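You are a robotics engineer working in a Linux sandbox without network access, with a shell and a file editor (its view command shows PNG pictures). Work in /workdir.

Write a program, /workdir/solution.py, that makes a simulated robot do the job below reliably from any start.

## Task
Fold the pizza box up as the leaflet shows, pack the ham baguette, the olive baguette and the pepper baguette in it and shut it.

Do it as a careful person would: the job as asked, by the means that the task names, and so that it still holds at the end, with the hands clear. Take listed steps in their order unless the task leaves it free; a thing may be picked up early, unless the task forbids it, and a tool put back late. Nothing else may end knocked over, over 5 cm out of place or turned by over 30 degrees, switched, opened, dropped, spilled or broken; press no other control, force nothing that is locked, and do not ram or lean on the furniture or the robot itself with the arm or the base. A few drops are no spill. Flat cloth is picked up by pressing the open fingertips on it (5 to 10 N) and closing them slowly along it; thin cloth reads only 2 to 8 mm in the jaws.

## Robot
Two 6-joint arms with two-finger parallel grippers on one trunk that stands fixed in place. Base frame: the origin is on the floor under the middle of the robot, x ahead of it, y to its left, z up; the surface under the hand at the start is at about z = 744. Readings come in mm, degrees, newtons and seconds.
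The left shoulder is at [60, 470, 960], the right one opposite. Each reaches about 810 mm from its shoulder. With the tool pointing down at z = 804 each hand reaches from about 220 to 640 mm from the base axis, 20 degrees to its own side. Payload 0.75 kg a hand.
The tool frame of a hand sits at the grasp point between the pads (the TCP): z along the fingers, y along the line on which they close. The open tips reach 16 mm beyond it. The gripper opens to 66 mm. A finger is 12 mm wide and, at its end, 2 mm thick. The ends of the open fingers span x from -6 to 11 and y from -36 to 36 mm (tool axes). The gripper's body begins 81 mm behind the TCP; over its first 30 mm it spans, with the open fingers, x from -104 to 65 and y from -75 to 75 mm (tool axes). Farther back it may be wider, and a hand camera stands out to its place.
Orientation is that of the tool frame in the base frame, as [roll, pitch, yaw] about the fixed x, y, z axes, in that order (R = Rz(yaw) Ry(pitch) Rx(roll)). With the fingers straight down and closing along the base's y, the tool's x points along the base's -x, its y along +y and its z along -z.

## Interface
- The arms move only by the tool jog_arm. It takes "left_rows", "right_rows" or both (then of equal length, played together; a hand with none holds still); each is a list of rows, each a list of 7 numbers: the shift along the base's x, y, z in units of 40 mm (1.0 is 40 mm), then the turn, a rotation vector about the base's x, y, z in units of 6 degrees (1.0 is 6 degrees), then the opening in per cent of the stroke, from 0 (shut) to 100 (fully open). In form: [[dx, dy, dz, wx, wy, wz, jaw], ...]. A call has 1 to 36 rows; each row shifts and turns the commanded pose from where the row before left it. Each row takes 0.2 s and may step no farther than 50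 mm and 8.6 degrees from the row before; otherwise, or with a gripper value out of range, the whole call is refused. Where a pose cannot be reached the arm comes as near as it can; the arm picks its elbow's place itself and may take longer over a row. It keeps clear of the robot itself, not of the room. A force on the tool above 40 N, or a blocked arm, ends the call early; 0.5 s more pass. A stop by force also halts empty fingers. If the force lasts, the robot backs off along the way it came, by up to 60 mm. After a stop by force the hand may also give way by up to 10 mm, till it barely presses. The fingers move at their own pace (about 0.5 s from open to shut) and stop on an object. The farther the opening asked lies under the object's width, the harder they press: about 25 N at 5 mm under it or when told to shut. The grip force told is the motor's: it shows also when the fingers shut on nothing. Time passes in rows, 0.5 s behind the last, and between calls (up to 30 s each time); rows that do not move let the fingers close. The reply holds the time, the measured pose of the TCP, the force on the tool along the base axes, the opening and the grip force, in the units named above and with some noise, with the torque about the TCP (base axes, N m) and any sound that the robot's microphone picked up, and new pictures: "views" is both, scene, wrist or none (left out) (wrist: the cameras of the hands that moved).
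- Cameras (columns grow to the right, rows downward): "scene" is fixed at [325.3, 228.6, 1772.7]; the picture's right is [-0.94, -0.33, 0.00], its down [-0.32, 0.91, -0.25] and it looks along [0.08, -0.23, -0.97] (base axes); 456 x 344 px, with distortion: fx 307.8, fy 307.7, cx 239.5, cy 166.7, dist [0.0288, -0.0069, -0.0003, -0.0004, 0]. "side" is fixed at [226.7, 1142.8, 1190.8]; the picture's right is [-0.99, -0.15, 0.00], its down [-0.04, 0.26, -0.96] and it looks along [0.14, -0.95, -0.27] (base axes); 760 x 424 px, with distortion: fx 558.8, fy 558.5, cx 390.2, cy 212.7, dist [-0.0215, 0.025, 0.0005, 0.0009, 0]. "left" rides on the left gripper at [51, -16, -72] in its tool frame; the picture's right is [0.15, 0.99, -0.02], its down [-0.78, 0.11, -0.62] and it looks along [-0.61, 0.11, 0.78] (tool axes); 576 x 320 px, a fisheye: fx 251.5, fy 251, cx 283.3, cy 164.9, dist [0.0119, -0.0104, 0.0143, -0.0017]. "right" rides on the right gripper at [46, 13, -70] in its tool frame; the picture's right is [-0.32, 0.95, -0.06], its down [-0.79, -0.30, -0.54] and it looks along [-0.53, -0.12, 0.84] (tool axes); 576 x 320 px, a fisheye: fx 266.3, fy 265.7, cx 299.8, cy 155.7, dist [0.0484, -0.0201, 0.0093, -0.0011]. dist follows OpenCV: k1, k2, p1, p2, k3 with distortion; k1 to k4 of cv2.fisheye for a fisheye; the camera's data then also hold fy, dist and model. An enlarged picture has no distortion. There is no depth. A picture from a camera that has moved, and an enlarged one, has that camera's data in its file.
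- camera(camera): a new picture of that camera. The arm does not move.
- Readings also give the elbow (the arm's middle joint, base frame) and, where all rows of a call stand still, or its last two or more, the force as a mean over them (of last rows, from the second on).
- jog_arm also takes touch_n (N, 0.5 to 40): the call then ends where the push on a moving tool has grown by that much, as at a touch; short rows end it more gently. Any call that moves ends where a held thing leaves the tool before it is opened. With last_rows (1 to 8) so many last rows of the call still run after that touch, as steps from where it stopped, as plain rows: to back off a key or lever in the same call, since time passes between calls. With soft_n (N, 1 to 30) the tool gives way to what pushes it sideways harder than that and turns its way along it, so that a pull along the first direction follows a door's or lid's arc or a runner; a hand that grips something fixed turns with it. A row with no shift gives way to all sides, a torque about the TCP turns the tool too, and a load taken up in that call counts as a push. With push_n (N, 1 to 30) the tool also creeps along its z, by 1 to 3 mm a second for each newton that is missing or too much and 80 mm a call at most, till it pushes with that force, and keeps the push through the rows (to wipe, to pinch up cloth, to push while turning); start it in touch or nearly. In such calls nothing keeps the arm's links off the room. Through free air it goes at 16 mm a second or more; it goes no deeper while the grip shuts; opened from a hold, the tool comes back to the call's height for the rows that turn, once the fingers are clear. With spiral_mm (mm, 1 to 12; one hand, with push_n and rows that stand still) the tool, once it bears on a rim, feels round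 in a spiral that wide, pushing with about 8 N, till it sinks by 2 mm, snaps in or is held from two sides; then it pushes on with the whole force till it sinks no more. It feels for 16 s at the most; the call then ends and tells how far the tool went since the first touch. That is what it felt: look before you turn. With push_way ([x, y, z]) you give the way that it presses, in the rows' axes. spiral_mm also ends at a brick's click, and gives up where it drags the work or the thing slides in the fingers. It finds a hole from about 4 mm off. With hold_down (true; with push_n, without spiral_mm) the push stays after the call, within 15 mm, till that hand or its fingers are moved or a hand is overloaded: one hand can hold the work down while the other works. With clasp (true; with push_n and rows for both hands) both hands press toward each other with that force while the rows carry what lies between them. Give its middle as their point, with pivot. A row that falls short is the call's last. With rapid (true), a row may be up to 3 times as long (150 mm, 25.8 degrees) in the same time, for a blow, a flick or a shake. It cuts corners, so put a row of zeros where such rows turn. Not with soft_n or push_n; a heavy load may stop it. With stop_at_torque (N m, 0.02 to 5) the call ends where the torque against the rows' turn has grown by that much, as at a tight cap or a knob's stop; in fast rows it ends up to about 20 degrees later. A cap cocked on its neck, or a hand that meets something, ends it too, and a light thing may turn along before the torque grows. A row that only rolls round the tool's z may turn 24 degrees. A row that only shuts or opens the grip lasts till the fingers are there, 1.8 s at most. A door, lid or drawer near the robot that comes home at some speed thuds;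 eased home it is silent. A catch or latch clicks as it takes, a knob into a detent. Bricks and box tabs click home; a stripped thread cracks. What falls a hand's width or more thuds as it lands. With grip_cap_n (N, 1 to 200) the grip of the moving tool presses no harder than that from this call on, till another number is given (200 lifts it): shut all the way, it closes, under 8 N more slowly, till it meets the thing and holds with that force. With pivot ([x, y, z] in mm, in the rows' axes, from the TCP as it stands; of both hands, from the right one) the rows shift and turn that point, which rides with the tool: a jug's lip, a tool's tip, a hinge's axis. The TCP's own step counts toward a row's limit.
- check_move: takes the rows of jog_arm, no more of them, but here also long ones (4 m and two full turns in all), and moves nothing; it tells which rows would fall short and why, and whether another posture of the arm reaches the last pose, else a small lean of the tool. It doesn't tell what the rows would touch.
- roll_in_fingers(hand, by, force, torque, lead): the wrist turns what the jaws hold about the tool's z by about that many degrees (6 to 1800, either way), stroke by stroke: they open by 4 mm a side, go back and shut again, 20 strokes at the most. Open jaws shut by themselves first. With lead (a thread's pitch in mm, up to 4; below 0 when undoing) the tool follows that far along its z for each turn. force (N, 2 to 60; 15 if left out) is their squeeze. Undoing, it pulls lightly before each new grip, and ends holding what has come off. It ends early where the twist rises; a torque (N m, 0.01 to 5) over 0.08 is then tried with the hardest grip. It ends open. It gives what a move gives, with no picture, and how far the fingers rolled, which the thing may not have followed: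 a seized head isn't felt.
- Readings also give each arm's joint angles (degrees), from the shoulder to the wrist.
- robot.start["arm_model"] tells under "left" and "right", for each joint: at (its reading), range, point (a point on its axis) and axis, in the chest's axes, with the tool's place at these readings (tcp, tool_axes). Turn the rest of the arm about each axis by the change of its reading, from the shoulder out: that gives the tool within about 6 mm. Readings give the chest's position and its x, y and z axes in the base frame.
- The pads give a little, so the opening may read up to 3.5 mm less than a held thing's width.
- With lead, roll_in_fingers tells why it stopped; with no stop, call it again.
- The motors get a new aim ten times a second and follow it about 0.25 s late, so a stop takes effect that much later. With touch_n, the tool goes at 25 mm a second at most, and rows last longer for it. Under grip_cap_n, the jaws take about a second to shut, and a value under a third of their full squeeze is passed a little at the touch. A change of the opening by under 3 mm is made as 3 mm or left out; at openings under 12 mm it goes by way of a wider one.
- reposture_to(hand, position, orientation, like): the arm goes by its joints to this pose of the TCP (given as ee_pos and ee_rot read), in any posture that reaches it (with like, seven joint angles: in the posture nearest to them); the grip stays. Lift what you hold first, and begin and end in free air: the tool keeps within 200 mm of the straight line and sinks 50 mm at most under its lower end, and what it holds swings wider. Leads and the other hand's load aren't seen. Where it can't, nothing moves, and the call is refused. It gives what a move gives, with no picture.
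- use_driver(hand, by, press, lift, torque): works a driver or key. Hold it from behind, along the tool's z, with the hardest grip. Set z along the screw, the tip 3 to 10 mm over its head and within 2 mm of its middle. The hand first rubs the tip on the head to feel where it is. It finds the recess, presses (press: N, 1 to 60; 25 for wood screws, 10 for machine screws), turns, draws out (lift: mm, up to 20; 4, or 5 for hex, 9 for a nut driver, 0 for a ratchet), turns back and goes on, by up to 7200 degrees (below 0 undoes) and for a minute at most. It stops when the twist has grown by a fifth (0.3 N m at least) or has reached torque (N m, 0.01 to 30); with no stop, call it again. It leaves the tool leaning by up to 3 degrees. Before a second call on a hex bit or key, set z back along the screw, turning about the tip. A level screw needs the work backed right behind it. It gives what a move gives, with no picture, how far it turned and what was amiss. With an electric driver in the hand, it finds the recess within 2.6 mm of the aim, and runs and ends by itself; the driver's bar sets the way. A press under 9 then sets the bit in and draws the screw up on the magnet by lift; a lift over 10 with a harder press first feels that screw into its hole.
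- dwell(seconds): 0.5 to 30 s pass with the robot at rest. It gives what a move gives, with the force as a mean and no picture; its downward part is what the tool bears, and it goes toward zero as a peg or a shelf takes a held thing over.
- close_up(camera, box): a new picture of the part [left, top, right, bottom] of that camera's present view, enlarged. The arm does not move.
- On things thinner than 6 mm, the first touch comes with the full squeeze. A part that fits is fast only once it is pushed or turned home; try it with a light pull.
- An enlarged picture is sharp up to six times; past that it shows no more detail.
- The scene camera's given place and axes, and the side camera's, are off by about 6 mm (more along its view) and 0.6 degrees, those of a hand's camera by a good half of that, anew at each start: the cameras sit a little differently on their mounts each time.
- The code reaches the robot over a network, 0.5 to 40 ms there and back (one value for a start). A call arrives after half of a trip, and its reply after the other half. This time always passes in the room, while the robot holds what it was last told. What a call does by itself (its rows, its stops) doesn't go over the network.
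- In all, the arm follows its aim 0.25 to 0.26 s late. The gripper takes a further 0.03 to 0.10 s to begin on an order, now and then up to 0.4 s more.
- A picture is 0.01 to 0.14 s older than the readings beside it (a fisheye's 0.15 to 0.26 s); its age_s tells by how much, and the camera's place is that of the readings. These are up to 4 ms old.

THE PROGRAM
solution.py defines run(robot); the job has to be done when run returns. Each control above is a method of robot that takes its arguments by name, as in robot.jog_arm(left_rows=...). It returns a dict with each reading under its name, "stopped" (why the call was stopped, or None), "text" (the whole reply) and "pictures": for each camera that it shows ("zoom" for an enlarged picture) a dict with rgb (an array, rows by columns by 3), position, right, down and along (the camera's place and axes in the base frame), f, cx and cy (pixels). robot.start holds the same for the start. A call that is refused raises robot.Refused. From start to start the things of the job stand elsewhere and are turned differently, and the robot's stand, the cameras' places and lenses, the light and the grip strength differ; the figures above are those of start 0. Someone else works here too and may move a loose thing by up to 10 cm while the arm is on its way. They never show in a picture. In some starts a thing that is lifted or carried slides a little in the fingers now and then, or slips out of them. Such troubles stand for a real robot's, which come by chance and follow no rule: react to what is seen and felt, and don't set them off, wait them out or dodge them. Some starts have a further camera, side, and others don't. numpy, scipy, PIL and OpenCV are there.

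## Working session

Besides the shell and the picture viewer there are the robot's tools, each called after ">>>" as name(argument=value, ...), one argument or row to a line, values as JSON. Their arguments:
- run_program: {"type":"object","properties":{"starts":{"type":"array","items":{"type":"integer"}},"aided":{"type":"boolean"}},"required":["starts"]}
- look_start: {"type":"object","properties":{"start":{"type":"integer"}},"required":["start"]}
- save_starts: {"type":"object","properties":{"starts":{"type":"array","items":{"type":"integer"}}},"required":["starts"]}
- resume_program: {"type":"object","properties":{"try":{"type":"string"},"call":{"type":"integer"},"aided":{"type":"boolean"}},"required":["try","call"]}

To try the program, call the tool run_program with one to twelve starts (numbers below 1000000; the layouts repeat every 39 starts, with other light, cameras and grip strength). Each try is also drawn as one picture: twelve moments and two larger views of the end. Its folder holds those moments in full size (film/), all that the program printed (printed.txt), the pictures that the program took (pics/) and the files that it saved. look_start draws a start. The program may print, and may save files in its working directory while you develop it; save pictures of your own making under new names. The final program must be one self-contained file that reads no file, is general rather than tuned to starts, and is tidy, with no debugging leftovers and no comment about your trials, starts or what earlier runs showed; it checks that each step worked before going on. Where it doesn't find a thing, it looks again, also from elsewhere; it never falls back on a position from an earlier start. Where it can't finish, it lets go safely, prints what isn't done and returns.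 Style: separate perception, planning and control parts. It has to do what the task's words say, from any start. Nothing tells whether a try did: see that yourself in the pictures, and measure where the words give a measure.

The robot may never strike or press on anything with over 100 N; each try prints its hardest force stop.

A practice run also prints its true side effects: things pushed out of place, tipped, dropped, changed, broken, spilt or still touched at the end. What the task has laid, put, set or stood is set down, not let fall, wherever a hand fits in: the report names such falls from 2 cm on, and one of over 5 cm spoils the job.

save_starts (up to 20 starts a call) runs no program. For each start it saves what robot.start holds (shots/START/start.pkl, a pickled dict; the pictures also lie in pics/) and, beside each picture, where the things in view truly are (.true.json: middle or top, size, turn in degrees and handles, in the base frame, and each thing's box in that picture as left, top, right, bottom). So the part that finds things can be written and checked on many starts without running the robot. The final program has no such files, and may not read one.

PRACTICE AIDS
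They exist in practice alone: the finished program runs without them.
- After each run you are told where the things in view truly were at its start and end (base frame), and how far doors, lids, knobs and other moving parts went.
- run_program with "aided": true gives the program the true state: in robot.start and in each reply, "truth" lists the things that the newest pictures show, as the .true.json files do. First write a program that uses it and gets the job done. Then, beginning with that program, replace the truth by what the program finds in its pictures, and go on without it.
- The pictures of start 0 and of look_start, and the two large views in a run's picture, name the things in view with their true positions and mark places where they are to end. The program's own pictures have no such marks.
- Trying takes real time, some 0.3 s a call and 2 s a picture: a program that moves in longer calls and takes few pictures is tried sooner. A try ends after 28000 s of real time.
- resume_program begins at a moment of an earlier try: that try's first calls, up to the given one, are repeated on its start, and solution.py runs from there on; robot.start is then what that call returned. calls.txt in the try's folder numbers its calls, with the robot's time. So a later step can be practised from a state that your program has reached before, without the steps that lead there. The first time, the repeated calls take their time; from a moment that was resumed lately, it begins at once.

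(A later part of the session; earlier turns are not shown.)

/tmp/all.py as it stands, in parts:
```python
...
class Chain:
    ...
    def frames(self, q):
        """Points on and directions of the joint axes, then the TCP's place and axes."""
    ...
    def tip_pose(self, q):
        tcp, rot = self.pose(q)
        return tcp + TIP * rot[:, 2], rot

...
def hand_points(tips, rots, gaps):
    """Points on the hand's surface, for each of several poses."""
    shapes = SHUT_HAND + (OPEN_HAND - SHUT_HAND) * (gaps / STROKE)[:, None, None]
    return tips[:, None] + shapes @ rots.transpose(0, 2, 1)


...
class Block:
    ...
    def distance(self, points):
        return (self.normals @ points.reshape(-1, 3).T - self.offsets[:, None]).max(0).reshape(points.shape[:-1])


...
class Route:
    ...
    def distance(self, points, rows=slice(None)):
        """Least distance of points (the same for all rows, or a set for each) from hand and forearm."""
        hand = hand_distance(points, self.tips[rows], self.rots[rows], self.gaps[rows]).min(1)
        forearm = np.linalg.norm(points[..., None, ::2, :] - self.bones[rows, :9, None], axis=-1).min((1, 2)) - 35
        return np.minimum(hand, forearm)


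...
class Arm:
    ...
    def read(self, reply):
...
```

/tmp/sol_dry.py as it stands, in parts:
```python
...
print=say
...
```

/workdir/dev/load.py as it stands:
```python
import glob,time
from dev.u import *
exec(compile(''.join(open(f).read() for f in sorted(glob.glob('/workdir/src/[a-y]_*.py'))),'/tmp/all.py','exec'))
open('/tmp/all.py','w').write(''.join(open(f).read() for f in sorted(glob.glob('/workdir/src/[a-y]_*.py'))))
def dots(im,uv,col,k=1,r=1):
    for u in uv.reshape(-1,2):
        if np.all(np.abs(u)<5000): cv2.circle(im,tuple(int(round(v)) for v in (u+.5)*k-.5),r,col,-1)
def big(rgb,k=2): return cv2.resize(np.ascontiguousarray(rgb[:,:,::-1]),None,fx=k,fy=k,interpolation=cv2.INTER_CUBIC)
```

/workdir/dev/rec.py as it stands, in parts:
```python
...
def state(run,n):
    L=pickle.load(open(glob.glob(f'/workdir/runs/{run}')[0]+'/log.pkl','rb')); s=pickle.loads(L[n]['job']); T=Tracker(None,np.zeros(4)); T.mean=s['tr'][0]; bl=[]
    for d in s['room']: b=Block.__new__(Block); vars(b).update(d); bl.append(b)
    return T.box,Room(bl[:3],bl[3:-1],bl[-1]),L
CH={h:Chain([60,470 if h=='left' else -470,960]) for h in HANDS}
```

```bash
cd /workdir && cat src/d_stroke.py
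```

```text
# ======================================================================================
# Planning: strokes, each in many variants, in the frame of the box
# ======================================================================================

ROLL = 21.0
FRONT = ("front", "rim", "inner", "far front ear", "near front ear")
LID = ("back", "lid", "flap")


@dataclass
class Key:
    """A pose of the hand, the folds expected there, the push to give, and mm a row on the way to it."""
    tip: np.ndarray
    rot: np.ndarray
    gap: float
    folds: dict = field(default_factory=dict)
    push: np.ndarray = field(default_factory=lambda: np.zeros(3))
    step: float = 8.0
    mark: str = ""


@dataclass
class Stroke:
    """Keys to go through, the panels that the fingers may touch, and the hardest push with its place."""
    keys: list
    touches: tuple
    cost: float = 0.0
    load: tuple = (np.zeros(3), np.zeros(3))

    def poses(self):
        return tuple(np.array([getattr(key, name) for key in self.keys]) for name in ("tip", "rot", "gap"))


def both_ways_round(strokes):
    return strokes + [replace(s, keys=[replace(key, rot=key.rot @ rz(180)) for key in s.keys]) for s in strokes]


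def presses(panel, xs, ys, heading):
    """Open fingertips on a flat panel, the hand leaning back from about `heading`."""
    rots = [rz(h) @ DOWN for h in range(0, 180, 45)]
    rots += [lean(heading + h, tilt) @ rz(heading + h) @ DOWN for h in (-45, -15, 15, 45) for tilt in (15, 28, 42)]
    return both_ways_round([Stroke([Key(vec(x, y, CARD), rot, STROKE, mark="table")], (panel,), max(y - 80, 0) / 40)
                            for x, y, rot in product(xs, ys, rots)])


def hold_strokes(box, heading):
    """A press on the base, or on the front strip while that lies flat."""
    strip = [96, 135] if box.folds["front"] < 5 and box.standing() else []
    return presses("base", (-50, -25, 0, 25, 50), (-66, -33, 0, 33, 66, *strip), heading)


def wall_grips(box, height=30):
    """Jaws astride a standing wall, ready to shut on it and hold it upright."""
    strokes = []
    for wall, along, roll in product(box.standing(), (-60, -30, 0, 30, 60), (-45, -30, -15, 0, 15, 30, 45)):
        middle, axes = box.crease(wall)
        key = Key(middle + axes @ vec(-3.5 * (wall == "front"), along, height), axes @ lean(90, roll) @ rz(-90) @ DOWN,
                  36.0, mark="grip")
        strokes.append(Stroke([key], FRONT if wall == "front" else (wall, wall + " back ear"), abs(roll) / 90))
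    return both_ways_round(strokes)


def side_holds(box, _):
    """A side wall held upright: its end keeps the front wall from falling inwards."""
    return wall_grips(box.folded({"front": 0}), 16)


def light_holds(box, heading):
    """Any hold on the box while its lid lies flat."""
    return hold_strokes(box, heading) + presses("lid", (-45, 0, 45), (-190, -235, -280), heading) + wall_grips(box, 22)


class Hook:
    """The inner face of the outer finger at a panel's edge; places are taken from a crease on the table."""

    def __init__(self, box, panel, along, way):
        middle, self.axes = box.crease(panel)
        self.origin, self.panel, self.way = middle + along * self.axes[:, 1], panel, way

    def key(self, out, up, slope, roll, skew=0.0, gap=STROKE, push=(0, 0), **more):
        rot = self.axes @ rz(self.way * skew) @ lean(180, slope) @ lean(90, self.way * roll) @ rz(90) @ DOWN
        tip = self.origin + self.axes @ vec(out, 0, up) + rot @ vec(-6 * self.way, gap / 2, 0)
        return Key(tip, rot, gap, push=self.axes @ vec(-push[0], 0, push[1]), **more)

    def catch(self, length, slope, push):
        """One corner of the tip presses on the edge and lifts it as the hand rolls; the other slips under."""
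        table, press = -CARD / 2, (push, -2)
        return [self.key(length + 7, 40, slope, 0, 12),
                self.key(length + 7, 7, slope, 0, 12),
                self.key(length + 7, table, slope, 0, 12, push=(0, -5), step=3, mark="table"),
                self.key(length + 1.5, table, slope, 0, 12, push=(push, -3), step=2, mark="edge"),
                self.key(length + 1.0, table, slope, ROLL / 2, 12, push=press, step=2),
                self.key(length + 0.3, table, slope, ROLL, 12, push=press, step=2, mark="halt"),
                self.key(length - 1.8, table, slope, ROLL, 0, push=press, step=2, mark="halt")]

    def under_edge(self, length, angle, depth, slope, roll, **more):
        """The edge, `length` from the crease and raised by `angle`, lies `depth` up the finger."""
        face = min(slope + 5, 90 - angle)
        out = length * cos(angle) + CARD / 2 * sin(angle) - depth * sin(face)
        up = length * sin(angle) - CARD / 2 * cos(angle) - depth * cos(face)
        return self.key(out, up, slope, roll, folds={self.panel: angle}, **more)

    def load(self, length, newtons):
        return self.origin + length * self.axes[:, 0], -newtons * self.axes[:, 0]


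def lifted(key, height, shift=0.0, **more):
    return replace(key, tip=key.tip + height * UP + shift, **{"push": np.zeros(3), "step": 12.0, "mark": "", **more})


def side_strokes(box, side):
    """Catch a side wall and bend it well past upright, so that it springs back to standing; its ears splay."""
    strokes, rest = [], {side: 88, side + " front ear": -20, side + " back ear": -20}
    for along, way, slope in product((-75, -38, 0, 38, 75), (1, -1), (16, 12, 8)):
        hook = Hook(box, side, along, way)
        keys = hook.catch(48, slope, 18) if box.folds[side] < 18 else [hook.key(58, up, slope, ROLL) for up in (60, 2)]
        for angle, depth, gap, push in ((12, 4, 66, (17, 4.5)), (22, 4, 66, (17, 4.5)), (36, 5, 66, (16, 1)),
                                        (52, 8, 66, (9, 0)), (75, 14, 50, (5, 0)), (100, 14, 26, (4, 0)),
                                        (120, 14, 26, (4, -2)), (137, 13, 26, (4, -5)), (150, 12, 26, (2, -14))):
            keys.append(hook.under_edge(48, angle, depth, slope, ROLL, gap=gap, step=2 + angle / 35,
                                        push=vec(*push) * (angle > box.folds[side] - 15)))
        keys[-1].mark = "crease"
        keys += [hook.under_edge(48, angle, 12, slope, ROLL, gap=26) for angle in (120, 88)]
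        keys.append(lifted(keys[-1], 40, 8 * hook.axes[:, 0], folds=rest))
        strokes.append(Stroke(keys, (side,), (16 - slope) / 16, hook.load(48, 18)))
    return both_ways_round(strokes)


def astride(normal, way, roll=0.0):
    """Tool axes for jaws that close along a panel's `normal` and point in its plane, `roll` off `way`."""
    return np.c_[np.cross(normal, way), normal, way] @ ry(roll)


def poke(spot, normal, rot, gap, depth, **more):
    """The outer finger, over its last `depth`, lies against a panel's outer face; its tip is beside `spot`."""
    corners = np.minimum(finger_points(0, (0, depth)), vec(99, 0, 99)) @ rot.T
    return Key(spot + gap / 2 * rot[:, 1] - (CARD / 2 + (corners @ normal).max()) * normal, rot, gap, **more)


def ear_strokes(box, ear):
    """Turn an ear in with the jaws, so that its side stays upright, then sweep it well past square."""
    side, crease, way, _ = PANELS[ear]
    box = box.folded({side: min(box.folds[side], 85)})
    down = -np.sign(crease[0]) * box.frame(side)[0][:, 0]
    strokes = []
    for roll, last in product((-30, -15, 0, 15, 30), (60, 80, 100)):
        def face(angle):
            state = box.folded({ear: angle})
            return state.place(ear, crease + 32 * way), state.frame(ear)[0][:, 2]

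        keys = [Key(face(angle)[0], astride(face(angle)[1], down, roll), 0.0, {ear: angle})
                for angle in np.linspace(box.folds[ear], last, 6)]
        rot, first = keys[-1].rot, replace(keys[0], gap=48.0)
        keys += [poke(*face(angle), rot, 10 + 32 * sin(angle - last), 22, folds={ear: angle}, step=5)
                 for angle in np.linspace(last, 147 if "front" in ear else 155, 5)]
        keys[-1].mark = "crease"
        keys += [replace(keys[-3], gap=40.0), Key(face(85)[0], rot, 40.0, {ear: 85})]
        keys = [lifted(first, 45), first, *keys, lifted(keys[-1], 45)]
        strokes.append(Stroke(keys, (ear,), (roll / 45) ** 2, (face(90)[0], 2.5 * face(90)[1])))
    return both_ways_round(strokes)


def front_strokes(box, _):
    """Catch the far edge of the front wall's strip and raise it."""
    strokes = []
    for along, way, slope in product((-15, 15), (1, -1), (20, 14, 8)):
        hook = Hook(box, "front", along, way)
        keys = hook.catch(100, slope, 13)
        for length, angle, depth, push in ((99.5, 10, 4, (10, 1.5)), (98, 25, 6, (8, 2)), (98, 45, 13, (4, 2)),
                                           (99, 68, 17, (2, 0)), (100, 92, 17, (2, 0)), (100, 72, 14, (0, 0)),
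                                           (101, 50, 10, (0, 0)), (108, 45, 0, (0, 0))):
            keys.append(hook.under_edge(length, angle, depth, slope, ROLL, push=push, step=3 + angle / 15))
        keys.append(lifted(keys[-1], 30, folds={"front": 38, "rim": 6, "inner": 6}))
        strokes.append(Stroke(keys, FRONT, (20 - slope) / 20, hook.load(100, 13)))
    return both_ways_round(strokes)


def roll_strokes(box, _):
    """Roll rim and inner wall over the ears with one finger, the other behind the wall; squeeze the tabs home.

    Where both are creased already, the finger behind just shoves the wall upright.
    """
    rest = vec(*(box.folds[name] for name in FRONT[:3]))
    upright = np.maximum(rest, (90, 20, 8))
    strokes = []
    for along, slope, roll in product((-15, 15), (36, 28, 20), (-24, -12, 0, 12, 24)):
        def axes(tilt):
            return astride(vec(0, -cos(tilt), sin(tilt)), vec(0, -sin(tilt), -cos(tilt)), roll)

        def on_inner(angles, lever, room, force, tilt=slope, **more):
            folds, rot = dict(zip(FRONT, angles)), axes(tilt)
            state = box.folded(folds)
            spot, normal = state.place("inner", PANELS["inner"][1] + vec(along, lever, 0)), state.frame("inner")[0][:, 2]
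            corners = np.maximum(finger_points(0, (0, 18)), vec(-99, 0, -99)) @ rot.T
            tip = spot - (CARD / 2 + (corners @ normal).max()) * normal
            gap = min((PANELS["front"][1][1] + CARD / 2 + room - tip[1]) / cos(tilt), STROKE)
            if tilt:
                gap = np.clip((tip[2] - 16) / sin(tilt), 0, gap)
            return Key(tip - gap / 2 * rot[:, 1], rot, gap, folds, force * normal, 5, **more)

        def behind(front, room, force):
            tip = box.folded({"front": front}).crease("rim")[0] + vec(along, CARD / 2 + room, -13)
            return Key(tip + STROKE / 2 * axes(slope)[:, 1], axes(slope), STROKE, {"front": front}, vec(0, -force, 0), 5)

        first = on_inner(rest, 28, 200, 0)
        keys = [lifted(first, 45, vec(0, 27, 0)), lifted(first, -7, vec(0, 27, 0)), lifted(first, -4, step=5),
                on_inner((rest + upright) / 2, 26, 200, 2), on_inner(upright, 21, 200, 6, mark="bend"),
                on_inner((90, 38, 10), 18, 24, 8, mark="bend"), on_inner((90, 54, 10), 14, 14, 10, mark="bend"),
                on_inner((87, 72, 10), 11, 9, 12, mark="halt"), on_inner((86, 84, 7), 11, 7, 15, mark="halt"),
                on_inner((85, 88, 6), 11, 3.5, 16, mark="crease")]
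        if rest[2] > 40:
            keys = [lifted(behind(rest[0], 10, 0), 60), behind(rest[0], 10, 0), behind(90, 0, 7)]
        for front, inner, lever, part, push in ((87, 8, 27, 0.8, (1, -7)), (88, 30, 27, 0.6, (4, -8)),
                                                (89, 50, 27, 0.35, (4, -7)), (90, 66, 28, 0, (3, -5)),
                                                (90, 66, 43, 0, (0, -5))):
            key = on_inner((front, 90, inner), lever, (90 - front) / 2, 0, part * slope, mark="halt")
            keys.append(replace(key, push=vec(0, *push)))
        shut = replace(on_inner((90, 90, 90), 39, 0, 0, 0), gap=0.0, push=-3 * UP, mark="tabs")
        keys += [shut, lifted(shut, 0, gap=30.0, step=5), lifted(shut, 100, gap=30.0)]
        strokes.append(Stroke(keys, FRONT, (roll / 36) ** 2 + (slope < 25) / 2, (vec(along, 96, 0), vec(0, -8, 0))))
    return both_ways_round(strokes)


def on_panel(box, panel, spot, way, folds, roll=0.0, gap=0.0, **more):
    """Jaws astride a panel with their tips at `spot`, pointing in `way` (both in the flat cut's axes)."""
    rot, shift = box.folded(folds).frame(panel)
    return Key(rot @ spot + shift, astride(rot[:, 2], rot @ way, roll), gap, folds, **more)


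def on_flap(box, along, back, lid, flap, pull=0.0, roll=0.0, **more):
    key = on_panel(box, "flap", PANELS["flap"][1] + vec(along, -12, 0), vec(0, 1, 0),
                   {"back": back, "lid": lid, "flap": flap}, roll, **more)
    return replace(key, push=-pull * key.rot[:, 2])


def back_strokes(box, _):
    """Catch the lid's flap, grip it, and pull back wall and lid upright."""
    strokes = []
    for along, way, slope in product((-35, 0, 35), (1, -1), (20, 12)):
        hook = Hook(box, "back", along, way)
        keys = hook.catch(269, slope, 11)
        for length, angle, depth, tilt, roll, push in ((269, 3, 4, 34, ROLL, 6), (268, 10, 12, 50, 12, 2),
                                                       (267, 22, 27, 60, 0, 0)):
            keys.append(hook.under_edge(length, angle, depth, tilt, roll, push=(push, 0), step=3 + angle / 3, mark="halt"))
        keys.append(on_flap(box, along, 14, 12, 3, step=5, mark="grip"))
        keys += [on_flap(box, along, back, lid, 0, pull, step=20, mark="halt")
                 for back, lid, pull in ((36, 6, 6), (54, 3, 7), (72, 2, 8), (91, 6, 8))]
        keys[-1].mark = "set"
        keys += [on_flap(box, along, back, lid, 0, step=24) for back, lid in ((72, 5), (53, 1))]
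        keys.append(replace(keys[-1], gap=STROKE, step=8))
        keys.append(lifted(keys[-1], 0, -50 * keys[-1].rot[:, 2]))
        strokes.append(Stroke(keys, LID, (20 - slope) / 20, hook.load(269, 11)))
    return both_ways_round(strokes)


def wing_strokes(box, wing):
    """Grip a wing from the flap's end and turn it in."""
    _, crease, way, _ = PANELS[wing]
    strokes = []
    for start, most in product((0, 15), (134, 124)):
        keys = [on_panel(box, wing, crease + 27 * way + vec(0, -48, 0), vec(0, 1, 0), {wing: angle},
                         way[0] * np.interp(angle, (20, 110), (start, 26)))
                for angle in (*np.linspace(box.folds[wing], most, 7), 100, 0.58 * most)]
        keys[-3].mark = "set"
        first, last = replace(keys[0], gap=50.0), replace(keys[-1], gap=30.0)
        keys = [lifted(first, 0, -65 * first.rot[:, 2]), first, *keys, last, lifted(last, 0, -65 * last.rot[:, 2])]
        strokes.append(Stroke(keys, (wing, *LID), (134 - most) / 10 + (15 - start) / 30))
    return both_ways_round(strokes)


def pinch_strokes(box, wing):
    """One finger bears behind the lid and raises it a little; the other's pad takes a wing over by its edge.

    The hand turns as the jaws close, so that neither finger has to slide.
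    """
    strokes, rest = [], min(box.folds[wing], 76)
    for roll, seat in product((-5, 10, 25, 40), (3, 7)):
        lead = max(finger_size(depth)[0] * cos(roll) - depth * sin(roll) for depth in (0, 18))

        def pinch(angle, slack, depth=37, room=0.0, **more):
            folds = {"back": box.folds["back"] + 11 * (not room), "lid": box.folds["lid"] + 4 * (not room), wing: angle}
            middle, axes = box.folded(folds).crease(wing)
            out, inside, crease = axes[:, 0], axes[:, 2], box.folded(folds).frame("lid")[0][:, 1]
            span = (37 + 40 * cos(angle)) * out + (CARD / 2 + 40 * sin(angle)) * inside
            skew = max(atan2(span @ out, span @ inside) - atan2(seat, np.linalg.norm(span)), 0)
            normal, across = cos(skew) * inside + sin(skew) * out, cos(skew) * out - sin(skew) * inside
            gap = min(span @ normal + slack, STROKE)
            tip = middle - 51 * crease - depth * out - (CARD / 2 + room) * inside + lead * across + gap / 2 * normal
            return Key(tip, astride(normal, cos(roll) * crease - sin(roll) * across), gap, folds, **more)

        first = pinch(rest, STROKE, 14, room=14)
        way_in = [lifted(first, 0, -90 * first.rot[:, 2]), first, pinch(rest, STROKE, 14), pinch(rest, STROKE)]
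        keys = [*[pinch(rest, -4)] * 3, *(pinch(angle, -4, step=4) for angle in (90, 110, 130, 146)),
                pinch(163, 0, step=4, mark="set"), pinch(130, STROKE, step=4)]
        keys[5].mark = "halt"
        strokes.append(Stroke([*way_in, *keys, *way_in[-2::-1]], (wing, *LID), (seat - 3) / 8 + (roll < 0)))
    return both_ways_round(strokes)


def flap_strokes(box, _):
    """Grip the flap and turn it in, but no farther than square: its spring is what holds the lid shut."""
    back, lid, flap = (box.folds[name] for name in ("back", "lid", "flap"))
    strokes = []
    for along, roll in product((-30, 0, 30), (-20, 0, 20)):
        keys = [on_flap(box, along, back, lid, angle, roll=roll, step=12) for angle in (*np.linspace(flap, 92, 7), 70, 50)]
        keys[-3].mark = "set"
        first, last = replace(keys[0], gap=50.0), replace(keys[-1], gap=40.0)
        keys = [lifted(first, 0, -55 * first.rot[:, 2]), first, *keys, last, lifted(last, 0, -55 * last.rot[:, 2])]
        strokes.append(Stroke(keys, LID[::-1], abs(roll) / 40))
    return both_ways_round(strokes)


def swing_strokes(box):
    """Swing the lid over with two fingertips till the wings are inside; later, back the box from behind."""
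    back, lid = box.folds["back"], box.folds["lid"]
    strokes = []
    for along, first, last in product((-20, 0, 20), (14, 24), (40, 46, 52)):
        def on_lid(back, lid, lever, part, room=0.0, **more):
            folds, slope = {"back": back, "lid": lid}, first + part * (last - first)
            rot, shift = box.folded(folds).frame("lid")
            tip = shift + rot @ (PANELS["lid"][1] + vec(along, -lever, -CARD / 2 - room - 6 * abs(cos(back + lid - slope))))
            return Key(tip, lean(90, 90 - slope) @ rz(90) @ DOWN, STROKE, folds, step=10, **more)

        under = on_lid(back, lid, 158, 0, 20)
        stop = Key(vec(along, -98.1 - 6 * sin(last), 36), on_lid(90, 70, 90, 1).rot, STROKE, {"back": 90, "lid": 72})
        keys = [lifted(under, 0, -50 * under.rot[:, 2]), under, on_lid(62, lid + 6, 152, 0.3, mark="halt"),
                on_lid(88, 14 + lid / 2, 142, 0.7, mark="halt"), on_lid(90, 32, 130, 1, mark="halt"), on_lid(90, 42, 100, 1, mark="halt"),
                on_lid(90, 53, 82, 1, mark="halt"), on_lid(90, 64, 74, 1, push=-2 * UP, mark="over"),
                on_lid(90, 68, 62, 1, 20), lifted(stop, 45, vec(0, -12, 0)), lifted(stop, 0, vec(0, -12, 0)),
                replace(stop, step=3, mark="over"), lifted(stop, 0, vec(0, -12, 0)), lifted(stop, 60, vec(0, -40, 0))]
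        strokes.append(Stroke(keys, LID, abs(along) / 40 + (first > 20) / 2))
    forks = Stroke([key for s in tuck_strokes(box) for key in s.keys[:2]], ()).poses()
    return [replace(s, cost=s.cost + penalty(hands_apart(Stroke(s.keys[7:], ()).poses(), forks).min() - 8, 20))
            for s in both_ways_round(strokes)]


def stop_strokes():
    """Fingertips before the front wall, so that the box cannot slide away; the hand leans clear of the flap."""
    strokes = []
    for along, (tilt, twist, gap) in product((-20, 0, 20), ((32, 90, STROKE), (45, 90, STROKE), (45, 0, 0), (55, 0, 0))):
        stop = Key(vec(along, 101 + 3 * sin(twist), 33), lean(-90, tilt) @ rz(twist) @ DOWN, gap, step=3, mark="over")
        aside = lifted(stop, 55, vec(0, 35, 0))
        strokes.append(Stroke([aside, lifted(stop, 2, vec(0, 10, 0)), stop, lifted(stop, 20, vec(0, 25, 0)), aside],
                              FRONT, abs(along) / 40 + cos(twist)))
    return both_ways_round(strokes)


def tuck_strokes(box):
    """Fork the lid's front corner, tuck the flap in and press the lid home."""
    rest = box.folds["flap"]
    strokes = []
    for along, roll, back in product((-25, 0, 25), (-20, 0, 20), (37, 28)):
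        def fork(lid, flap, lever, push=(0, 0), **more):
            folds = {"back": 90, "lid": lid, "flap": flap}
            top, front = (box.folded(folds).place(panel, PANELS["flap"][1] + vec(along, y, -CARD / 2))
                          for panel, y in (("lid", back), ("flap", -lever)))
            across = unit(front - top)
            way = rx(-90) @ across
            return Key((top + front) / 2 - 6 * abs(sin(roll)) * way, astride(across, way, roll),
                       np.linalg.norm(front - top), folds, -vec(0, *push), 3, **more)

        held, home = fork(68, rest, 28, mark="over"), fork(90, 8, 26, (0, 6), mark="set")
        keys = [lifted(held, 40), held, fork(69, (rest + 95) / 2, 28, (3, 0), mark="halt"), fork(71, 90, 27, (5, 0), mark="halt"),
                fork(75, 97, 25, (6, 0), mark="halt"), fork(81, 98, 20, (6, 2), mark="halt"), fork(82, 70, 23, mark="halt"), fork(83, 12, 26), home,
                lifted(home, 8, step=2, mark="halt"), lifted(home, 60)]
        strokes.append(Stroke(keys, (*LID, *FRONT), abs(along) / 40 + abs(roll) / 20))
    return both_ways_round(strokes)


def loaf_grips(centre, yaw, pitch, gap):
    """Jaws astride a baguette, leaning by `pitch` along it: the grip itself, and the way out of it."""
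    strokes = []
    for roll, way in product((0, -8, 8, -16, 16), (0, 180)):
        key = Key(vec(*centre[:2], 7 + abs(roll) / 8), rz(yaw + way) @ rx(roll) @ ry(pitch) @ DOWN, gap, step=5)
        strokes.append(Stroke([key, lifted(key, 0, -55 * key.rot[:, 2])], ("base",), (roll / 18) ** 2 + (pitch / 36) ** 2))
    return strokes


def carry_strokes(pick, put, righting):
    """Look at a baguette, take it, and carry it level just clear of the walls, turning either way.

    The hand rights itself by `righting` as it lays the baguette down, which then turns between the pads.
    """
    (grip, above), down = pick.keys, put.keys[0]
    first, last = lifted(grip, 61), lifted(down, 61, rot=down.rot @ ry(righting))
    look = lifted(grip, 0, grip.rot @ vec(50, 0, -80), gap=STROKE)
    swing = wrap(atan2(*last.rot[1::-1, 1]) - atan2(*first.rot[1::-1, 1]))
    strokes = []
    for angle in (swing, swing - np.copysign(360, swing)):
        rest = turn_of(rz(-angle) @ last.rot @ first.rot.T)
        way = [replace(last, tip=first.tip + t * (last.tip - first.tip), rot=rz(t * angle) @ turn(t * rest) @ first.rot,
                       step=22) for t in np.linspace(0, 1, 9)[1:]]
        strokes.append(Stroke([look, above, grip, first, *way, *put.keys], ("base",), pick.cost + put.cost + abs(angle) / 200))
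    return strokes
```

```bash
cd /workdir && ls runs | tail -13; cat /tmp/t.py 2>/dev/null | head -70; cat dev/loaflib.py; cat dev/dbg.py | head -80
```

```text
063_start17
064_start108
064_start109
064_start117
064_start118
064_start119
064_start121
064_start122
064_start123
064_start125
064_start129
064_start130
064_start134
exec(open('/workdir/dev/loaflib.py').read())
import sys
def make(ring,mid,wm,pct,z):
    def f(picture,guesses,count):
        red=np.log(picture.red/picture.green)/picture.card*ramp(picture.red,0.26,0.34)
        top=max(np.percentile(sample(red,picture.project(guesses[::12,:3])),pct),0.72) if pct else 0.72
        image=ramp(red,0.5,top)
        P=Pattern(loaf_outline(*ring),loaf_outline(138,54)); m=grid(np.linspace(-36,36,7),(-mid,mid),[2])
        P.points=np.r_[P.points,m]+z*UP; n=len(P.weights)//2; P.weights=np.r_[P.weights[:n],P.weights[n:]*(1-wm),np.full(len(m),-wm/len(m))]
        out=[]
        while len(out)<count:
            pose,score=P.find(picture,image,guesses,12,15); out.append(np.r_[pose,score]); paint(image,picture.project(posed(loaf_outline(134,50),pose)),0)
        return out
    return f
V={'old':make((112,34),3,0,0,0),'a':make((112,34),3,0,99,0),'b':make((112,34),3,.4,99,0),'c':make((108,30),3,.4,99,2),'d':make((112,32),3,.3,98,2)}
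S=[o for o in SET if not o['hand']]; k=int(sys.argv[1]); R={v:[] for v in V}
for o in S[k::2]:
    p,box=pic(o); off=box.origin-o['truth']['pizza'][:3]; tr=np.array([o['truth'][n] for n in('ham','olive','pepper')]); tr[:,:2]+=off[:2]
    g=grid(range(160,760,12),range(-600,600,12),[box.origin[2]+16],range(0,180,15)); g=g[cdist(g[:,:2],tr[:,:2]).min(1)<100]
    for v,f in V.items():
        L=np.array(f(p,g,4)); i=cdist(tr[:,:2],L[:3,:2]).argmin(1)
        R[v].append((o['run'],o['n'],np.linalg.norm(L[i,:2]-tr[:,:2],axis=1).max(),np.abs(wrap(L[i,3]-tr[:,3],180)).max(),L[:3,4].min(),L[3,4]))
pickle.dump(R,open(f'/tmp/R{k}.pkl','wb'))
exec(open('/workdir/dev/rec.py').read())
SET=pickle.load(open('/workdir/dev/loafset.pkl','rb'))
def pic(o):
    rgb=cv2.imread(o['file'])[:,:,::-1]; p=Picture(dict(o['cam'],rgb=rgb),*o['colours'][o['hand'] or 'scene']); p.rgb=rgb
    T=Tracker(CH,np.zeros(4)); T.mean=o['mean']
    if not o['hand']: T.place_camera(View('scene',p,(p.position,p.axes)))
    return p,T.box
import pickle
np.set_printoptions(precision=1,suppress=True,linewidth=170)
UNTIL='?';LOG=[];EXTRA={};OUT=open('out.txt','w')
import builtins
def say(*a): builtins.print(*a,file=OUT,flush=True)
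_call=Rig.call
def _logged(self,control,**kw):
    r=_call(self,control,**kw); self.last=r
    for t in r.get('truth',[]):
        EXTRA[t['name']]=t
        if t['name'][10:] in NAMES: TF[NAMES[t['name'][10:]]]=t['now']
    LOG.append(dict({k:v for k,v in r.items() if k!='pictures'},job=jobstate(),name=control,kw=kw,TF=dict(TF),extra=dict(EXTRA),st={h:dict(q=a.q,q_read=a.q_read,q_aim=a.q_aim,sense=a.sense,travel=a.travel,sent=a.sent,gap=a.gap,mean=a.servo.mean.copy(),cov=a.servo.cov.copy(),zero=a.zero_error,push=a.push.copy(),pose=a.pose,aim=(a.aim.tip,a.aim.rot)) for h,a in self.arms.items()}))
    ex=[l for l in r['text'].split('\n') if l and not l.startswith(('left_','right_','chest','time','truth')) and 'joints allow' not in l and l!='taken' and 'stops so far' not in l and 'of its own' not in l or 'sound' in l or 'heard' in l]
    if ex and ex!=['every row is in reach']: say('  #',len(LOG),ex)
    return r
Rig.call=_logged
def savelog(): LOG.append(dict(LOG[-1],job=jobstate(),st={h:dict(LOG[-1]['st'][h],zero=a.zero_error) for h,a in JOB[0].rig.arms.items()})); pickle.dump(LOG,open('log.pkl','wb'))
def _proj(p,X):
    d=np.asarray(X,float)-p['position']; return np.array([p['f']*(d@p['right'])/(d@p['along'])+p['cx'],p['f']*(d@p['down'])/(d@p['along'])+p['cy']]),d@p['along']
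SHORT={'right side':'Rs','left side':'Ls','right front ear':'Rfe','left front ear':'Lfe','right back ear':'Rbe','left back ear':'Lbe','front wall':'fw','wall top':'wt','inner wall':'iw','back wall':'bw','lid':'lid','left lid wing':'Lw','right lid wing':'Rw','lid flap':'flap'}
def tstate(r):
    t={x['name']:x for x in r.get('truth',[])}; b=t.get('pizza box',{})
    return (f"box {b['centre'][0]:.0f},{b['centre'][1]:.0f},{wrap(b['yaw']-180):.0f} "+(f"t{b['tilt']} " if b['tilt'] else '') if b else '')+' '.join(f"{s}={t['pizza box '+n]['now']:.3g}" for n,s in SHORT.items() if 'pizza box '+n in t and abs(t['pizza box '+n]['now'])>.5)
def keep(p,name):
    cv2.imwrite(f's_{len(LOG):03d}_{name}.png',p['rgb'][:,:,::-1]); pickle.dump({k:v for k,v in p.items() if k!='rgb'},open(f's_{len(LOG):03d}_{name}.pkl','wb'))
def snap(rig,name,at,size=250,cam='side',arm=None):
    if not hasattr(rig,'_c'): rig._c=dict(rig.robot.start['pictures'])
    if cam in HANDS: r=rig.call('camera',camera=cam); keep(r['pictures'][cam],name)
    else:
        if cam not in rig._c: rig._c[cam]=rig.call('camera',camera=cam)['pictures'][cam]
        p=rig._c[cam]; u,z=_proj(p,at); H,W=p['rgb'].shape[:2]; w=min(W/2,size/2*p['f']/z); h=w*H/W
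        u=np.clip(u,[w,h],[W-w,H-h])
        r=rig.call('close_up',camera=cam,box=[int(u[0]-w),int(u[1]-h),int(u[0]+w),int(u[1]+h)]); keep(r['pictures']['zoom'],name)
    say(len(LOG),name,tstate(r),*([] if arm is None else ['| err',arm.pose[0]-arm.aim.tip,'F',arm.force,'w',arm.width]))
NAMES={'right side':'near','left side':'far','right front ear':'near front ear','left front ear':'far front ear','right back ear':'near back ear','left back ear':'far back ear','front wall':'front','wall top':'rim','inner wall':'inner','back wall':'back','lid':'lid','left lid wing':'far wing','right lid wing':'near wing','lid flap':'flap'}
TF=dict.fromkeys(PANELS,0.)
def truebox(r):
    t={x['name']:x for x in r['truth']}; b=t['pizza box']; seen={m:t['pizza box '+n] for n,m in NAMES.items() if 'pizza box '+n in t}
    TF.update({m:v['now'] for m,v in seen.items()})
    z=(sum(b['foot_top_z'])+b['centre'][2])/3-1.6
    def ok(m):
        p=PANELS[m][0]; return p=='base' or p in seen and ok(p)
    f=lambda x:np.concatenate([x[:2]-b['centre'][:2],[wrap(x[2]-b['yaw']+180)]]+[(Box([*x[:2],z],x[2],TF).place(m,PANELS[m][1])-v['pivot'])[:2] for m,v in seen.items() if ok(m)])
    x=least_squares(f,[*b['centre'][:2],wrap(b['yaw']-180)]).x; return Box([*x[:2],z],x[2],TF)
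def tbox(rig):
    b=truebox(rig.last); return b.origin,b.yaw
PREV={}
def delta(r):
    o=[]
    for w in tstate(r).replace('box ','box=').split():
        k,_,v=w.partition('=')
        if k=='box' or not v: ch=PREV.get(k)!=v
        else: ch=abs(float(PREV.get(k,0))-float(v))>1.5; w=f'{k}={float(v):.0f}'
        if ch: PREV[k]=v; o.append(w)
    return ' '.join(o)
def tell(rig,name,arm):
    say(len(LOG),name,delta(rig.last),'|',' '.join(f'{v:.0f}' for v in (arm.pose[0]-arm.aim.tip)@JOB[0].box.rot),f'w{arm.width:.0f} g{rig.last.get(arm.name+"_gripper_force",0):.0f} p{np.linalg.norm(arm.push):.0f}')
def ang(rig,s):
    t={x['name']:x for x in rig.last.get('truth',[])}
    for n,k in SHORT.items():
        if k==s and 'pizza box '+n in t: return t['pizza box '+n]['now']
    return np.nan
RESUME=None
_init=Rig.__init__
def _resumed(self,robot):
    self.last=robot.start
    if RESUME is None: return _init(self,robot)
    robot.start.setdefault('arm_model',RESUME['arm_model']); _init(self,robot); LOG.extend([None]*RESUME['n']); TF.update(RESUME['TF']); EXTRA.update(RESUME['extra']); self._c=RESUME['cams']
    for h,a in self.arms.items():
        s=RESUME['st'][h]; a.q_aim,a.sense,a.sent,a.gap,a.servo.mean,a.servo.cov,a.zero_error=[s[k] for k in('q_aim','sense','sent','gap','mean','cov','zero')]; a.push=s.get('push',np.zeros(3))
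Rig.__init__=_resumed

import time
_wh=Planner.with_holder
def _wh2(self,strokes,*a,**k):
    t=time.process_time(); p=_wh(self,strokes,*a,**k)
    say(f' plan {strokes[0].touches[0]} P={len(self.places)} {time.process_time()-t:.1f}s',*([None] if p.box is None else [f'{p.cost:.1f}',p.box.origin[:2].round(),round(p.box.yaw),p.hands[0],f'sc{p.strokes[0].cost:.1f}',p.strokes[0].keys[1].tip[:2].round(),'hold',p.strokes[1].keys[0].tip[:2],p.strokes[1].keys[0].rot[:2,2]])); return p
Planner.with_holder=_wh2
SNAP=set()
def _note(self,key,arm):
```

```bash
cd /workdir && grep -n "wing\|body\|Trouble" runs/064_start109/out.txt | cut -c1-260 | head -40; sed -n 80,140p dev/dbg.py; cat dev/rec.py; cat dev/e20.py
```

```text
140:  fold far wing: -0 (28) true 0
141:  fold near wing: -7 (6) true 0
142:361 see True s162/172 l40/42 r85/100 d 4 4 -1 0 near wing:-6/0
143:== 361 turning the wings in
144: plan near wing P=1 0.2s 2.7 [ 372. -114.] -3 right sc1.5 [-114. -251.] hold [0. 0.] [ 0.1 -0.5]
145: plan far wing P=1 0.2s 1.2 [ 372. -114.] -3 right sc1.0 [ 114. -250.] hold [0. 0.] [ 0.1 -0.5]
146:366 see True s182/191 l34/34 r124/136 d 4 3 -1 -0 near wing:-3/0
148:380 see True s69/71 l34/34 r42/42 d 4 3 -1 0 lid:0/6 near wing:-3/0
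151:  fold far wing: 74 (19) true 71
152:  fold near wing: -3 (18) true 0
154: plan near wing P=1 0.2s 3.0 [ 372. -118.] -3 right sc1.5 [-114. -250.] hold [0. 0.] [ 0.1 -0.5]
155:  # 381 ["right hand out of reach, approached as far as the arm can: row 19 (row 19: the arm would meet the robot's body; short by 14.0 mm and 7.0 degrees)"]
156:Trouble in turning the wings in: a pose is out of reach
157:388 see True s206/211 d 4 4 -1 -0 flap:-6/0 near wing:-3/0
159: plan near wing P=1 0.2s 3.7 [ 372. -118.] -3 right sc1.5 [-114. -251.] hold [0. 0.] [ 0.1 -0.5]
160:392 see True s205/211 d 4 4 -1 0 flap:-4/0 near wing:-3/0
162: plan near wing P=246 0.5s 3.8 [ 360. -118.] 6 right sc1.0 [-114. -251.] hold [-25.   0.] [-0.1 -0.5]
163:  # 395 ["right hand out of reach, approached as far as the arm can: row 14 (row 14: the arm would meet the robot's body; short by 21.0 mm and 6.0 degrees)"]
164:Trouble in turning the wings in: a pose is out of reach
165:397 see True s205/211 d 4 4 -1 0 flap:-3/0 near wing:-3/0
167: plan near wing P=1 0.2s 3.2 [ 372. -118.] -3 right sc1.5 [-114. -252.] hold [0. 0.] [ 0.1 -0.5]
168:401 see True s206/211 d 4 4 -1 0 near wing:-3/0
170: plan near wing P=244 0.5s 3.4 [360. -94.] 6 right sc1.0 [-114. -252.] hold [  0. -33.] [ 0.1 -0.5]
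171:  # 404 ["right hand out of reach, approached as far as the arm can: row 13 (row 13: the arm would meet the robot's body; short by 5.0 mm and 1.0 degrees)"]
172:Trouble in turning the wings in: a pose is out of reach
175: plan near wing P=1 0.2s 3.9 [ 372. -118.] -3 right sc1.5 [-114. -252.] hold [0. 0.] [ 0.1 -0.5]
178: plan near wing P=246 0.5s 3.8 [ 360. -118.] 6 right sc1.0 [-114. -252.] hold [-25.   0.] [-0.1 -0.5]
179:  # 413 ["right hand out of reach, approached as far as the arm can: row 13 (row 13: the arm would meet the robot's body; short by 6.0 mm and 2.0 degrees)"]
180:Trouble in turning the wings in: a pose is out of reach
183: plan near wing P=1 0.2s 4.2 [ 372. -118.] -3 right sc1.5 [-114. -252.] hold [0. 0.] [ 0.1 -0.5]
186: plan near wing P=244 0.5s 3.9 [ 360. -118.] 24 right sc1.0 [-114. -252.] hold [0. 0.] [ 0.1 -0.5]
187:  # 422 ["right hand out of reach, approached as far as the arm can: row 13 (row 13: the arm would meet the robot's body; short by 4.0 mm and 1.0 degrees)"]
188:Trouble in turning the wings in: a pose is out of reach
191: plan near wing P=1 0.2s 3.8 [ 372. -118.] -3 right sc1.5 [-114. -252.] hold [0. 0.] [ 0.1 -0.5]
194: plan near wing P=245 0.5s 3.8 [372. -94.] 6 right sc1.0 [-114. -252.] hold [0. 0.] [-0.1 -0.5]
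195:  # 431 ["right hand out of reach, approached as far as the arm can: row 13 (row 13: the arm would meet the robot's body; short by 4.0 mm and 1.0 degrees)"]
196:Trouble in turning the wings in: a pose is out of reach
199: plan near wing P=1 0.2s 4.4 [ 372. -118.] -3 right sc1.5 [-114. -252.] hold [0. 0.] [ 0.1 -0.5]
202: plan near wing P=245 0.5s 3.9 [ 360. -118.] 6 right sc1.0 [-114. -252.] hold [-25.   0.] [-0.1 -0.5]
203:  # 440 ["right hand out of reach, approached as far as the arm can: row 14 (row 14: the arm would meet the robot's body; short by 22.0 mm and 6.0 degrees)"]
def _note(self,key,arm):
    tell(self.rig,(key.mark or 'end')+f" t{self.rig.last.get('time',0):.0f}",arm)
    if key.mark in SNAP: snap(self.rig,key.mark,arm.pose[0],300)
Job.note=_note

JOB=[]
def jobstate():
    if not JOB: return None
    j=JOB[0]; e=j.eyes; t=e.tracker
    return pickle.dumps(dict(colours=e.colours,mounts=e.mounts,tray=e.tray,unsure=e.unsure,tr=t and (t.mean,t.cov,t.locked),room=j.room and [vars(b) for b in (*j.room.blocks,j.room.table)],clicks=j.rig.clicks,rest={k:v for k,v in vars(j).items() if k not in('rig','eyes','room')}))
def mkblock(d):
    b=Block.__new__(Block); b.loose=len(d['offsets'])==5; vars(b).update(d); return b
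_ji=Job.__init__
def _ji2(self,robot):
    if RESUME: robot.start['pictures']=RESUME['cams']
    _ji(self,robot); JOB.append(self); EXTRA.update({t['name']:t for t in robot.start.get('truth',[])})
    if RESUME:
        s=pickle.loads(RESUME['job']); e=self.eyes; e.colours,e.mounts=s['colours'],s['mounts']; e.tracker=Tracker(self.rig.chains,np.zeros(4)); e.tracker.mean,e.tracker.cov,e.tracker.locked=(*s['tr'],LOCKED)[:3]; e.tray=s.get('tray'); e.unsure=s.get('unsure',())
        bl=[mkblock(d) for d in s['room']]; self.room=Room(bl[:3],bl[3:-1],bl[-1]); vars(self).update(s['rest']); self.rig.clicks=s['clicks']
    else: pickle.dump(robot.start,open('start.pkl','wb'))
Job.__init__=_ji2
VIEWS=open('views.pkl','wb')
_view=Eyes.view
def _view2(self,camera,data):
    v=_view(self,camera,data); v.raw=dict(data,rgb=cv2.imencode('.png',data['rgb'])[1]); v.colours=self.colours[camera]; return v
Eyes.view=_view2
def record(eyes,views,**more):
    t=eyes.tracker
    pickle.dump(dict(n=len(LOG),locked=t.locked,unsure=eyes.unsure,mean=t.mean.copy(),cov=t.cov.copy(),TF=dict(TF),extra=dict(EXTRA),views=[(v.camera,v.raw,v.colours,v.mount,v.joints) for v in views],**more),VIEWS); VIEWS.flush()
_fit=Tracker.fit
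def _fit2(self,views,*a,**k):
    r=_fit(self,views,*a,**k); self.told=' '.join(f'{v.camera[0]}{m.sum()}/{len(m)}' for v,m in zip(views,r[0])); return r
Tracker.fit=_fit2
def versus(job):
    if 'pizza box' not in {t['name'] for t in job.rig.last.get('truth',[])}: return ''
    tb=truebox(job.rig.last); b=job.box
    return 'd '+' '.join(f'{v:.0f}' for v in (*(b.origin-tb.origin),b.yaw-tb.yaw))+' '+' '.join(f'{n}:{b.folds[n]:.0f}/{TF[n]:.0f}' for n in PANELS if abs(b.folds[n]-TF[n])>3)
exec(open('/workdir/dev/load.py').read())
def records(run):
    d=glob.glob(f'/workdir/runs/{run}')[0]; f=open(d+'/views.pkl','rb'); st=d.split('start')[1].split('_')[0]
    s=pickle.load(open(sorted(glob.glob(f'/workdir/runs/*start{st}/start.pkl'))[-1],'rb')); ch={h:Arm(h,s).chain for h in HANDS}; out=[]
    while 1:
        try: out.append(dict(pickle.load(f),chains=ch))
        except EOFError: return out
def setup(r):
    T=Tracker(r['chains'],np.zeros(4)); T.mean,T.cov=r['mean'].copy(),r['cov'].copy(); T.locked=r.get('locked',{}); V=[]
    for cam,raw,col,mount,q in r['views']:
        data=dict(raw,rgb=cv2.imdecode(raw['rgb'],1)); v=View(cam,Picture(data,*col),mount,q); v.rgb=data['rgb']; T.place_camera(v); V.append(v)
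    return T,V
def draw(T,v,k=1,text=''):
    T.place_camera(v); im=big(v.rgb,k); c=Contour(T.box,v.picture.position); u=v.picture.project(c.points)
    dots(im,u[c.against_table],(255,0,0),k); dots(im,u[~c.against_table],(0,0,255),k); cv2.putText(im,text,(4,16),0,.55,(0,255,255),1); return im
def state(run,n):
    L=pickle.load(open(glob.glob(f'/workdir/runs/{run}')[0]+'/log.pkl','rb')); s=pickle.loads(L[n]['job']); T=Tracker(None,np.zeros(4)); T.mean=s['tr'][0]; bl=[]
    for d in s['room']: b=Block.__new__(Block); vars(b).update(d); bl.append(b)
    return T.box,Room(bl[:3],bl[3:-1],bl[-1]),L
CH={h:Chain([60,470 if h=='left' else -470,960]) for h in HANDS}
# tracing only: the job itself uses no truth
print=say
_up=Eyes.update
def _up2(self,views):
    record(self,views); ok=_up(self,views); say(len(LOG),'see',ok,self.tracker.told,versus(JOB[0])); return ok
Eyes.update=_up2
_ff=find_fold
def find_fold(box,pictures,name,sp):
    a,m=_ff(box,pictures,name,sp); say(f'  fold {name}: {a[name]:.0f} ({m:.0f}) true {TF[name]:.0f}',*(f'{k} {v:.0f}/{TF[k]:.0f}' for k,v in list(a.items())[1:])); return a,m
def off(p,n): return (f'{p[0]-EXTRA[n]["centre"][0]:.0f},{p[1]-EXTRA[n]["centre"][1]:.0f},{wrap(p[3]-EXTRA[n]["yaw"],180):.0f}' if n in EXTRA else f'@{p[0]:.0f},{p[1]:.0f},{p[3]:.0f}')
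_fr=Eyes.find_room
def _fr2(self,*e):
    t=time.process_time(); r=_fr(self,*e)
    say(len(LOG),f'room {time.process_time()-t:.0f}s',*([None] if not r else [off(r[0],'leaflet'),off(r[1][0],'baking tray'),f'{r[1][1][0]:.0f}',*(n[0]+off(p,n+' baguette') for n,p in r[2].items())])); return r
Eyes.find_room=_fr2
_fl=Eyes.find_loaf
def _fl2(self,h,l):
    r=_fl(self,h,l); say(len(LOG),'loaf',None if r is None else r-l); return r
Eyes.find_loaf=_fl2
def timed(name):
    f=getattr(Planner,name)
    def g(self,*a):
        t=time.process_time(); p=f(self,*a)
        say(f' plan {name} P={len(self.places)} {time.process_time()-t:.1f}s',*([None] if p.box is None else [f'{p.cost:.1f}',p.box.origin[:2].round(),round(p.box.yaw),p.hands[0],*(f'sc{s.cost:.1f}' for s in p.strokes)])); return p
    setattr(Planner,name,g)
timed('for_packing'); timed('in_turn')
_ach=Job.achieve
def _ach2(self,name,*a):
    if name.startswith(UNTIL): raise Trouble('halt')
    say('==',len(LOG),name); _ach(self,name,*a)
Job.achieve=_ach2
_run=run
def run(robot):
    try: _run(robot)
    finally: savelog()
Job.note=lambda self,key,arm: (key.mark in('crease','set','tabs','over') or key.step==5 and not key.mark) and _note(self,key,arm)
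```

```bash
cd /workdir && cat > /tmp/a.py <<'E'
exec(open('/workdir/dev/rec.py').read())
for n in (381,395,404,422):
    box,room,L=state('064_start109',n-1); r=L[n-1]; p=L[n-2]
    print(n,r['name'],{k:(len(v) if hasattr(v,'__len__') else v) for k,v in r['kw'].items()})
    print(' before',p['st']['right']['q'],' after',r['st']['right']['q'])
    q=r['st']['right']['q']; c=CH['right']; pts,_,tcp,rot=c.frames(q); print(' elbow',pts[2],'wrist',pts[3],'tcp',tcp,'z',rot[:,2],'x',rot[:,0])
    tip,rot=c.tip_pose(r['st']['right']['q_read']); hp=hand_points(tip[None],rot[None],np.array([50.]))[0]
    for b in room.tall[:2]: d=b.distance(hp); print('  ',d.min(),hp[d.argmin()])
    print('  low',hp[hp[:,0].argmin()], box.origin)
E
./py /tmp/a.py; grep -l "robot's body" runs/*/out.txt | head -20; grep -h "robot's body" runs/*/out.txt | cut -c1-200| head -30
```

```text
381 jog_arm {'left_rows': 22, 'right_rows': 22, 'grip_cap_n': 200}
 before [-5.76 17.48 96.15 33.89 78.57 91.02]  after [-33.53 -27.83 161.26  44.6   76.59 -54.09]
 elbow [ -12.53 -421.94 1253.31] wrist [ 169.1  -542.29 1047.09] tcp [ 193.23 -394.56  914.74] z [ 0.12  0.74 -0.66] x [-0.99  0.08 -0.09]
   31.64216569373525 [ 167.94 -403.35  876.64]
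   168.27609577588248 [ 105.86 -422.12  968.85]
  low [ 105.69 -448.66  994.63] [ 371.8  -118.27  746.05]
395 jog_arm {'left_rows': 27, 'right_rows': 27, 'grip_cap_n': 200}
 before [-14.84  -7.99 105.1   -0.03  69.58   0.21]  after [-34.03 -28.51 159.25  40.19  76.74 -57.76]
 elbow [ -14.97 -419.37 1252.26] wrist [ 173.41 -546.59 1056.48] tcp [ 192.06 -407.76  914.01] z [ 0.09  0.69 -0.71] x [-0.99 -0.02 -0.15]
   31.94730426445824 [ 170.79 -420.77  876.95]
   179.68492104570907 [ 105.19 -438.93  966.81]
  low [ 105.19 -438.93  966.81] [ 371.95 -117.81  746.04]
404 jog_arm {'left_rows': 27, 'right_rows': 27, 'grip_cap_n': 200}
 before [-15.01  -8.1  105.45   0.24  69.76   0.33]  after [-32.85 -28.13 158.83  40.23  76.27 -56.33]
 elbow [ -14.38 -421.98 1252.85] wrist [ 176.69 -545.35 1057.22] tcp [ 193.72 -407.12  913.96] z [ 0.09  0.69 -0.72] x [-0.99 -0.02 -0.13]
   31.94467000154168 [ 172.22 -420.57  876.94]
   180.74195470361394 [ 107.62 -437.99  967.68]
  low [ 107.62 -437.99  967.68] [ 371.92 -117.75  746.03]
422 jog_arm {'left_rows': 27, 'right_rows': 27, 'grip_cap_n': 200}
 before [-14.84  -7.87 105.13   0.3   69.97   0.56]  after [-33.46 -27.49 158.59  39.99  76.37 -55.83]
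 elbow [ -11.12 -422.99 1253.82] wrist [ 177.47 -547.65 1056.6 ] tcp [ 194.29 -409.18  913.56] z [ 0.08  0.69 -0.72] x [-0.99 -0.   -0.12]
   31.669705036185405 [ 172.15 -422.36  876.67]
   182.2212519315812 [ 108.62 -439.08  968.28]
  low [ 108.62 -439.08  968.28] [ 371.92 -117.81  746.01]
runs/053_start34/out.txt
runs/053_start37/out.txt
runs/061_start21/out.txt
runs/062_start17/out.txt
runs/064_start109/out.txt
  # 101 ["left hand out of reach, approached as far as the arm can: row 7 (row 7: the arm would meet the robot's body; short by 5.0 mm and 0.0 degrees)"]
  # 126 ["left hand out of reach, approached as far as the arm can: row 7 (row 7: the arm would meet the robot's body; short by 5.0 mm and 0.0 degrees)"]
  # 164 ["left hand out of reach, approached as far as the arm can: row 8 (row 8: the arm would meet the robot's body; short by 5.0 mm and 0.0 degrees)"]
  # 189 ["left hand out of reach, approached as far as the arm can: row 7 (row 7: the arm would meet the robot's body; short by 5.0 mm and 0.0 degrees)"]
  # 227 ["left hand out of reach, approached as far as the arm can: row 7 (row 7: the arm would meet the robot's body; short by 3.0 mm and 0.0 degrees)"]
  # 252 ["left hand out of reach, approached as far as the arm can: row 7 (row 7: the arm would meet the robot's body; short by 4.0 mm and 0.0 degrees)"]
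  # 281 ["left hand out of reach, approached as far as the arm can: row 7 (row 7: the arm would meet the robot's body; short by 6.0 mm and 0.0 degrees)"]
  # 138 ["right hand out of reach, approached as far as the arm can: row 6 (row 6: the arm would meet the robot's body; short by 3.0 mm and 0.0 degrees)"]
  # 241 ["left hand out of reach, approached as far as the arm can: row 1 (row 1: the arm would meet the robot's body; short by 7.0 mm and 1.0 degrees)"]
  # 566 ["right hand out of reach, approached as far as the arm can: row 31 (row 31: the arm would meet the robot's body; short by 1.0 mm and 7.0 degrees)"]
  # 568 ["right hand would fall short: row 1 (row 1: the arm would meet the robot's body; short by 50.0 mm and 1.0 degrees; no clear posture reaches the last pose from here; it does with the tool turn
  # 569 ["right hand would fall short: row 1 (row 1: the arm would meet the robot's body; short by 52.0 mm and 2.0 degrees; another posture of the arm reaches the last pose)"]
  # 570 ["right hand would fall short: row 1 (row 1: the arm would meet the robot's body; short by 48.0 mm and 0.0 degrees; no clear posture reaches the last pose from here; it does with the tool turn
  # 571 ["right hand would fall short: row 1 (row 1: the arm would meet the robot's body; short by 25.0 mm and 0.0 degrees; no clear posture reaches the last pose from here; it does with the tool turn
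  # 572 ["right hand would fall short: row 1 (row 1: the arm would meet the robot's body; short by 26.0 mm and 1.0 degrees; another posture of the arm reaches the last pose)"]
  # 573 ["right hand would fall short: row 1 (row 1: the arm would meet the robot's body; short by 24.0 mm and 0.0 degrees; no clear posture reaches the last pose from here; it does with the tool turn
  # 381 ["right hand out of reach, approached as far as the arm can: row 19 (row 19: the arm would meet the robot's body; short by 14.0 mm and 7.0 degrees)"]
  # 395 ["right hand out of reach, approached as far as the arm can: row 14 (row 14: the arm would meet the robot's body; short by 21.0 mm and 6.0 degrees)"]
  # 404 ["right hand out of reach, approached as far as the arm can: row 13 (row 13: the arm would meet the robot's body; short by 5.0 mm and 1.0 degrees)"]
  # 413 ["right hand out of reach, approached as far as the arm can: row 13 (row 13: the arm would meet the robot's body; short by 6.0 mm and 2.0 degrees)"]
  # 422 ["right hand out of reach, approached as far as the arm can: row 13 (row 13: the arm would meet the robot's body; short by 4.0 mm and 1.0 degrees)"]
  # 431 ["right hand out of reach, approached as far as the arm can: row 13 (row 13: the arm would meet the robot's body; short by 4.0 mm and 1.0 degrees)"]
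  # 440 ["right hand out of reach, approached as far as the arm can: row 14 (row 14: the arm would meet the robot's body; short by 22.0 mm and 6.0 degrees)"]
```

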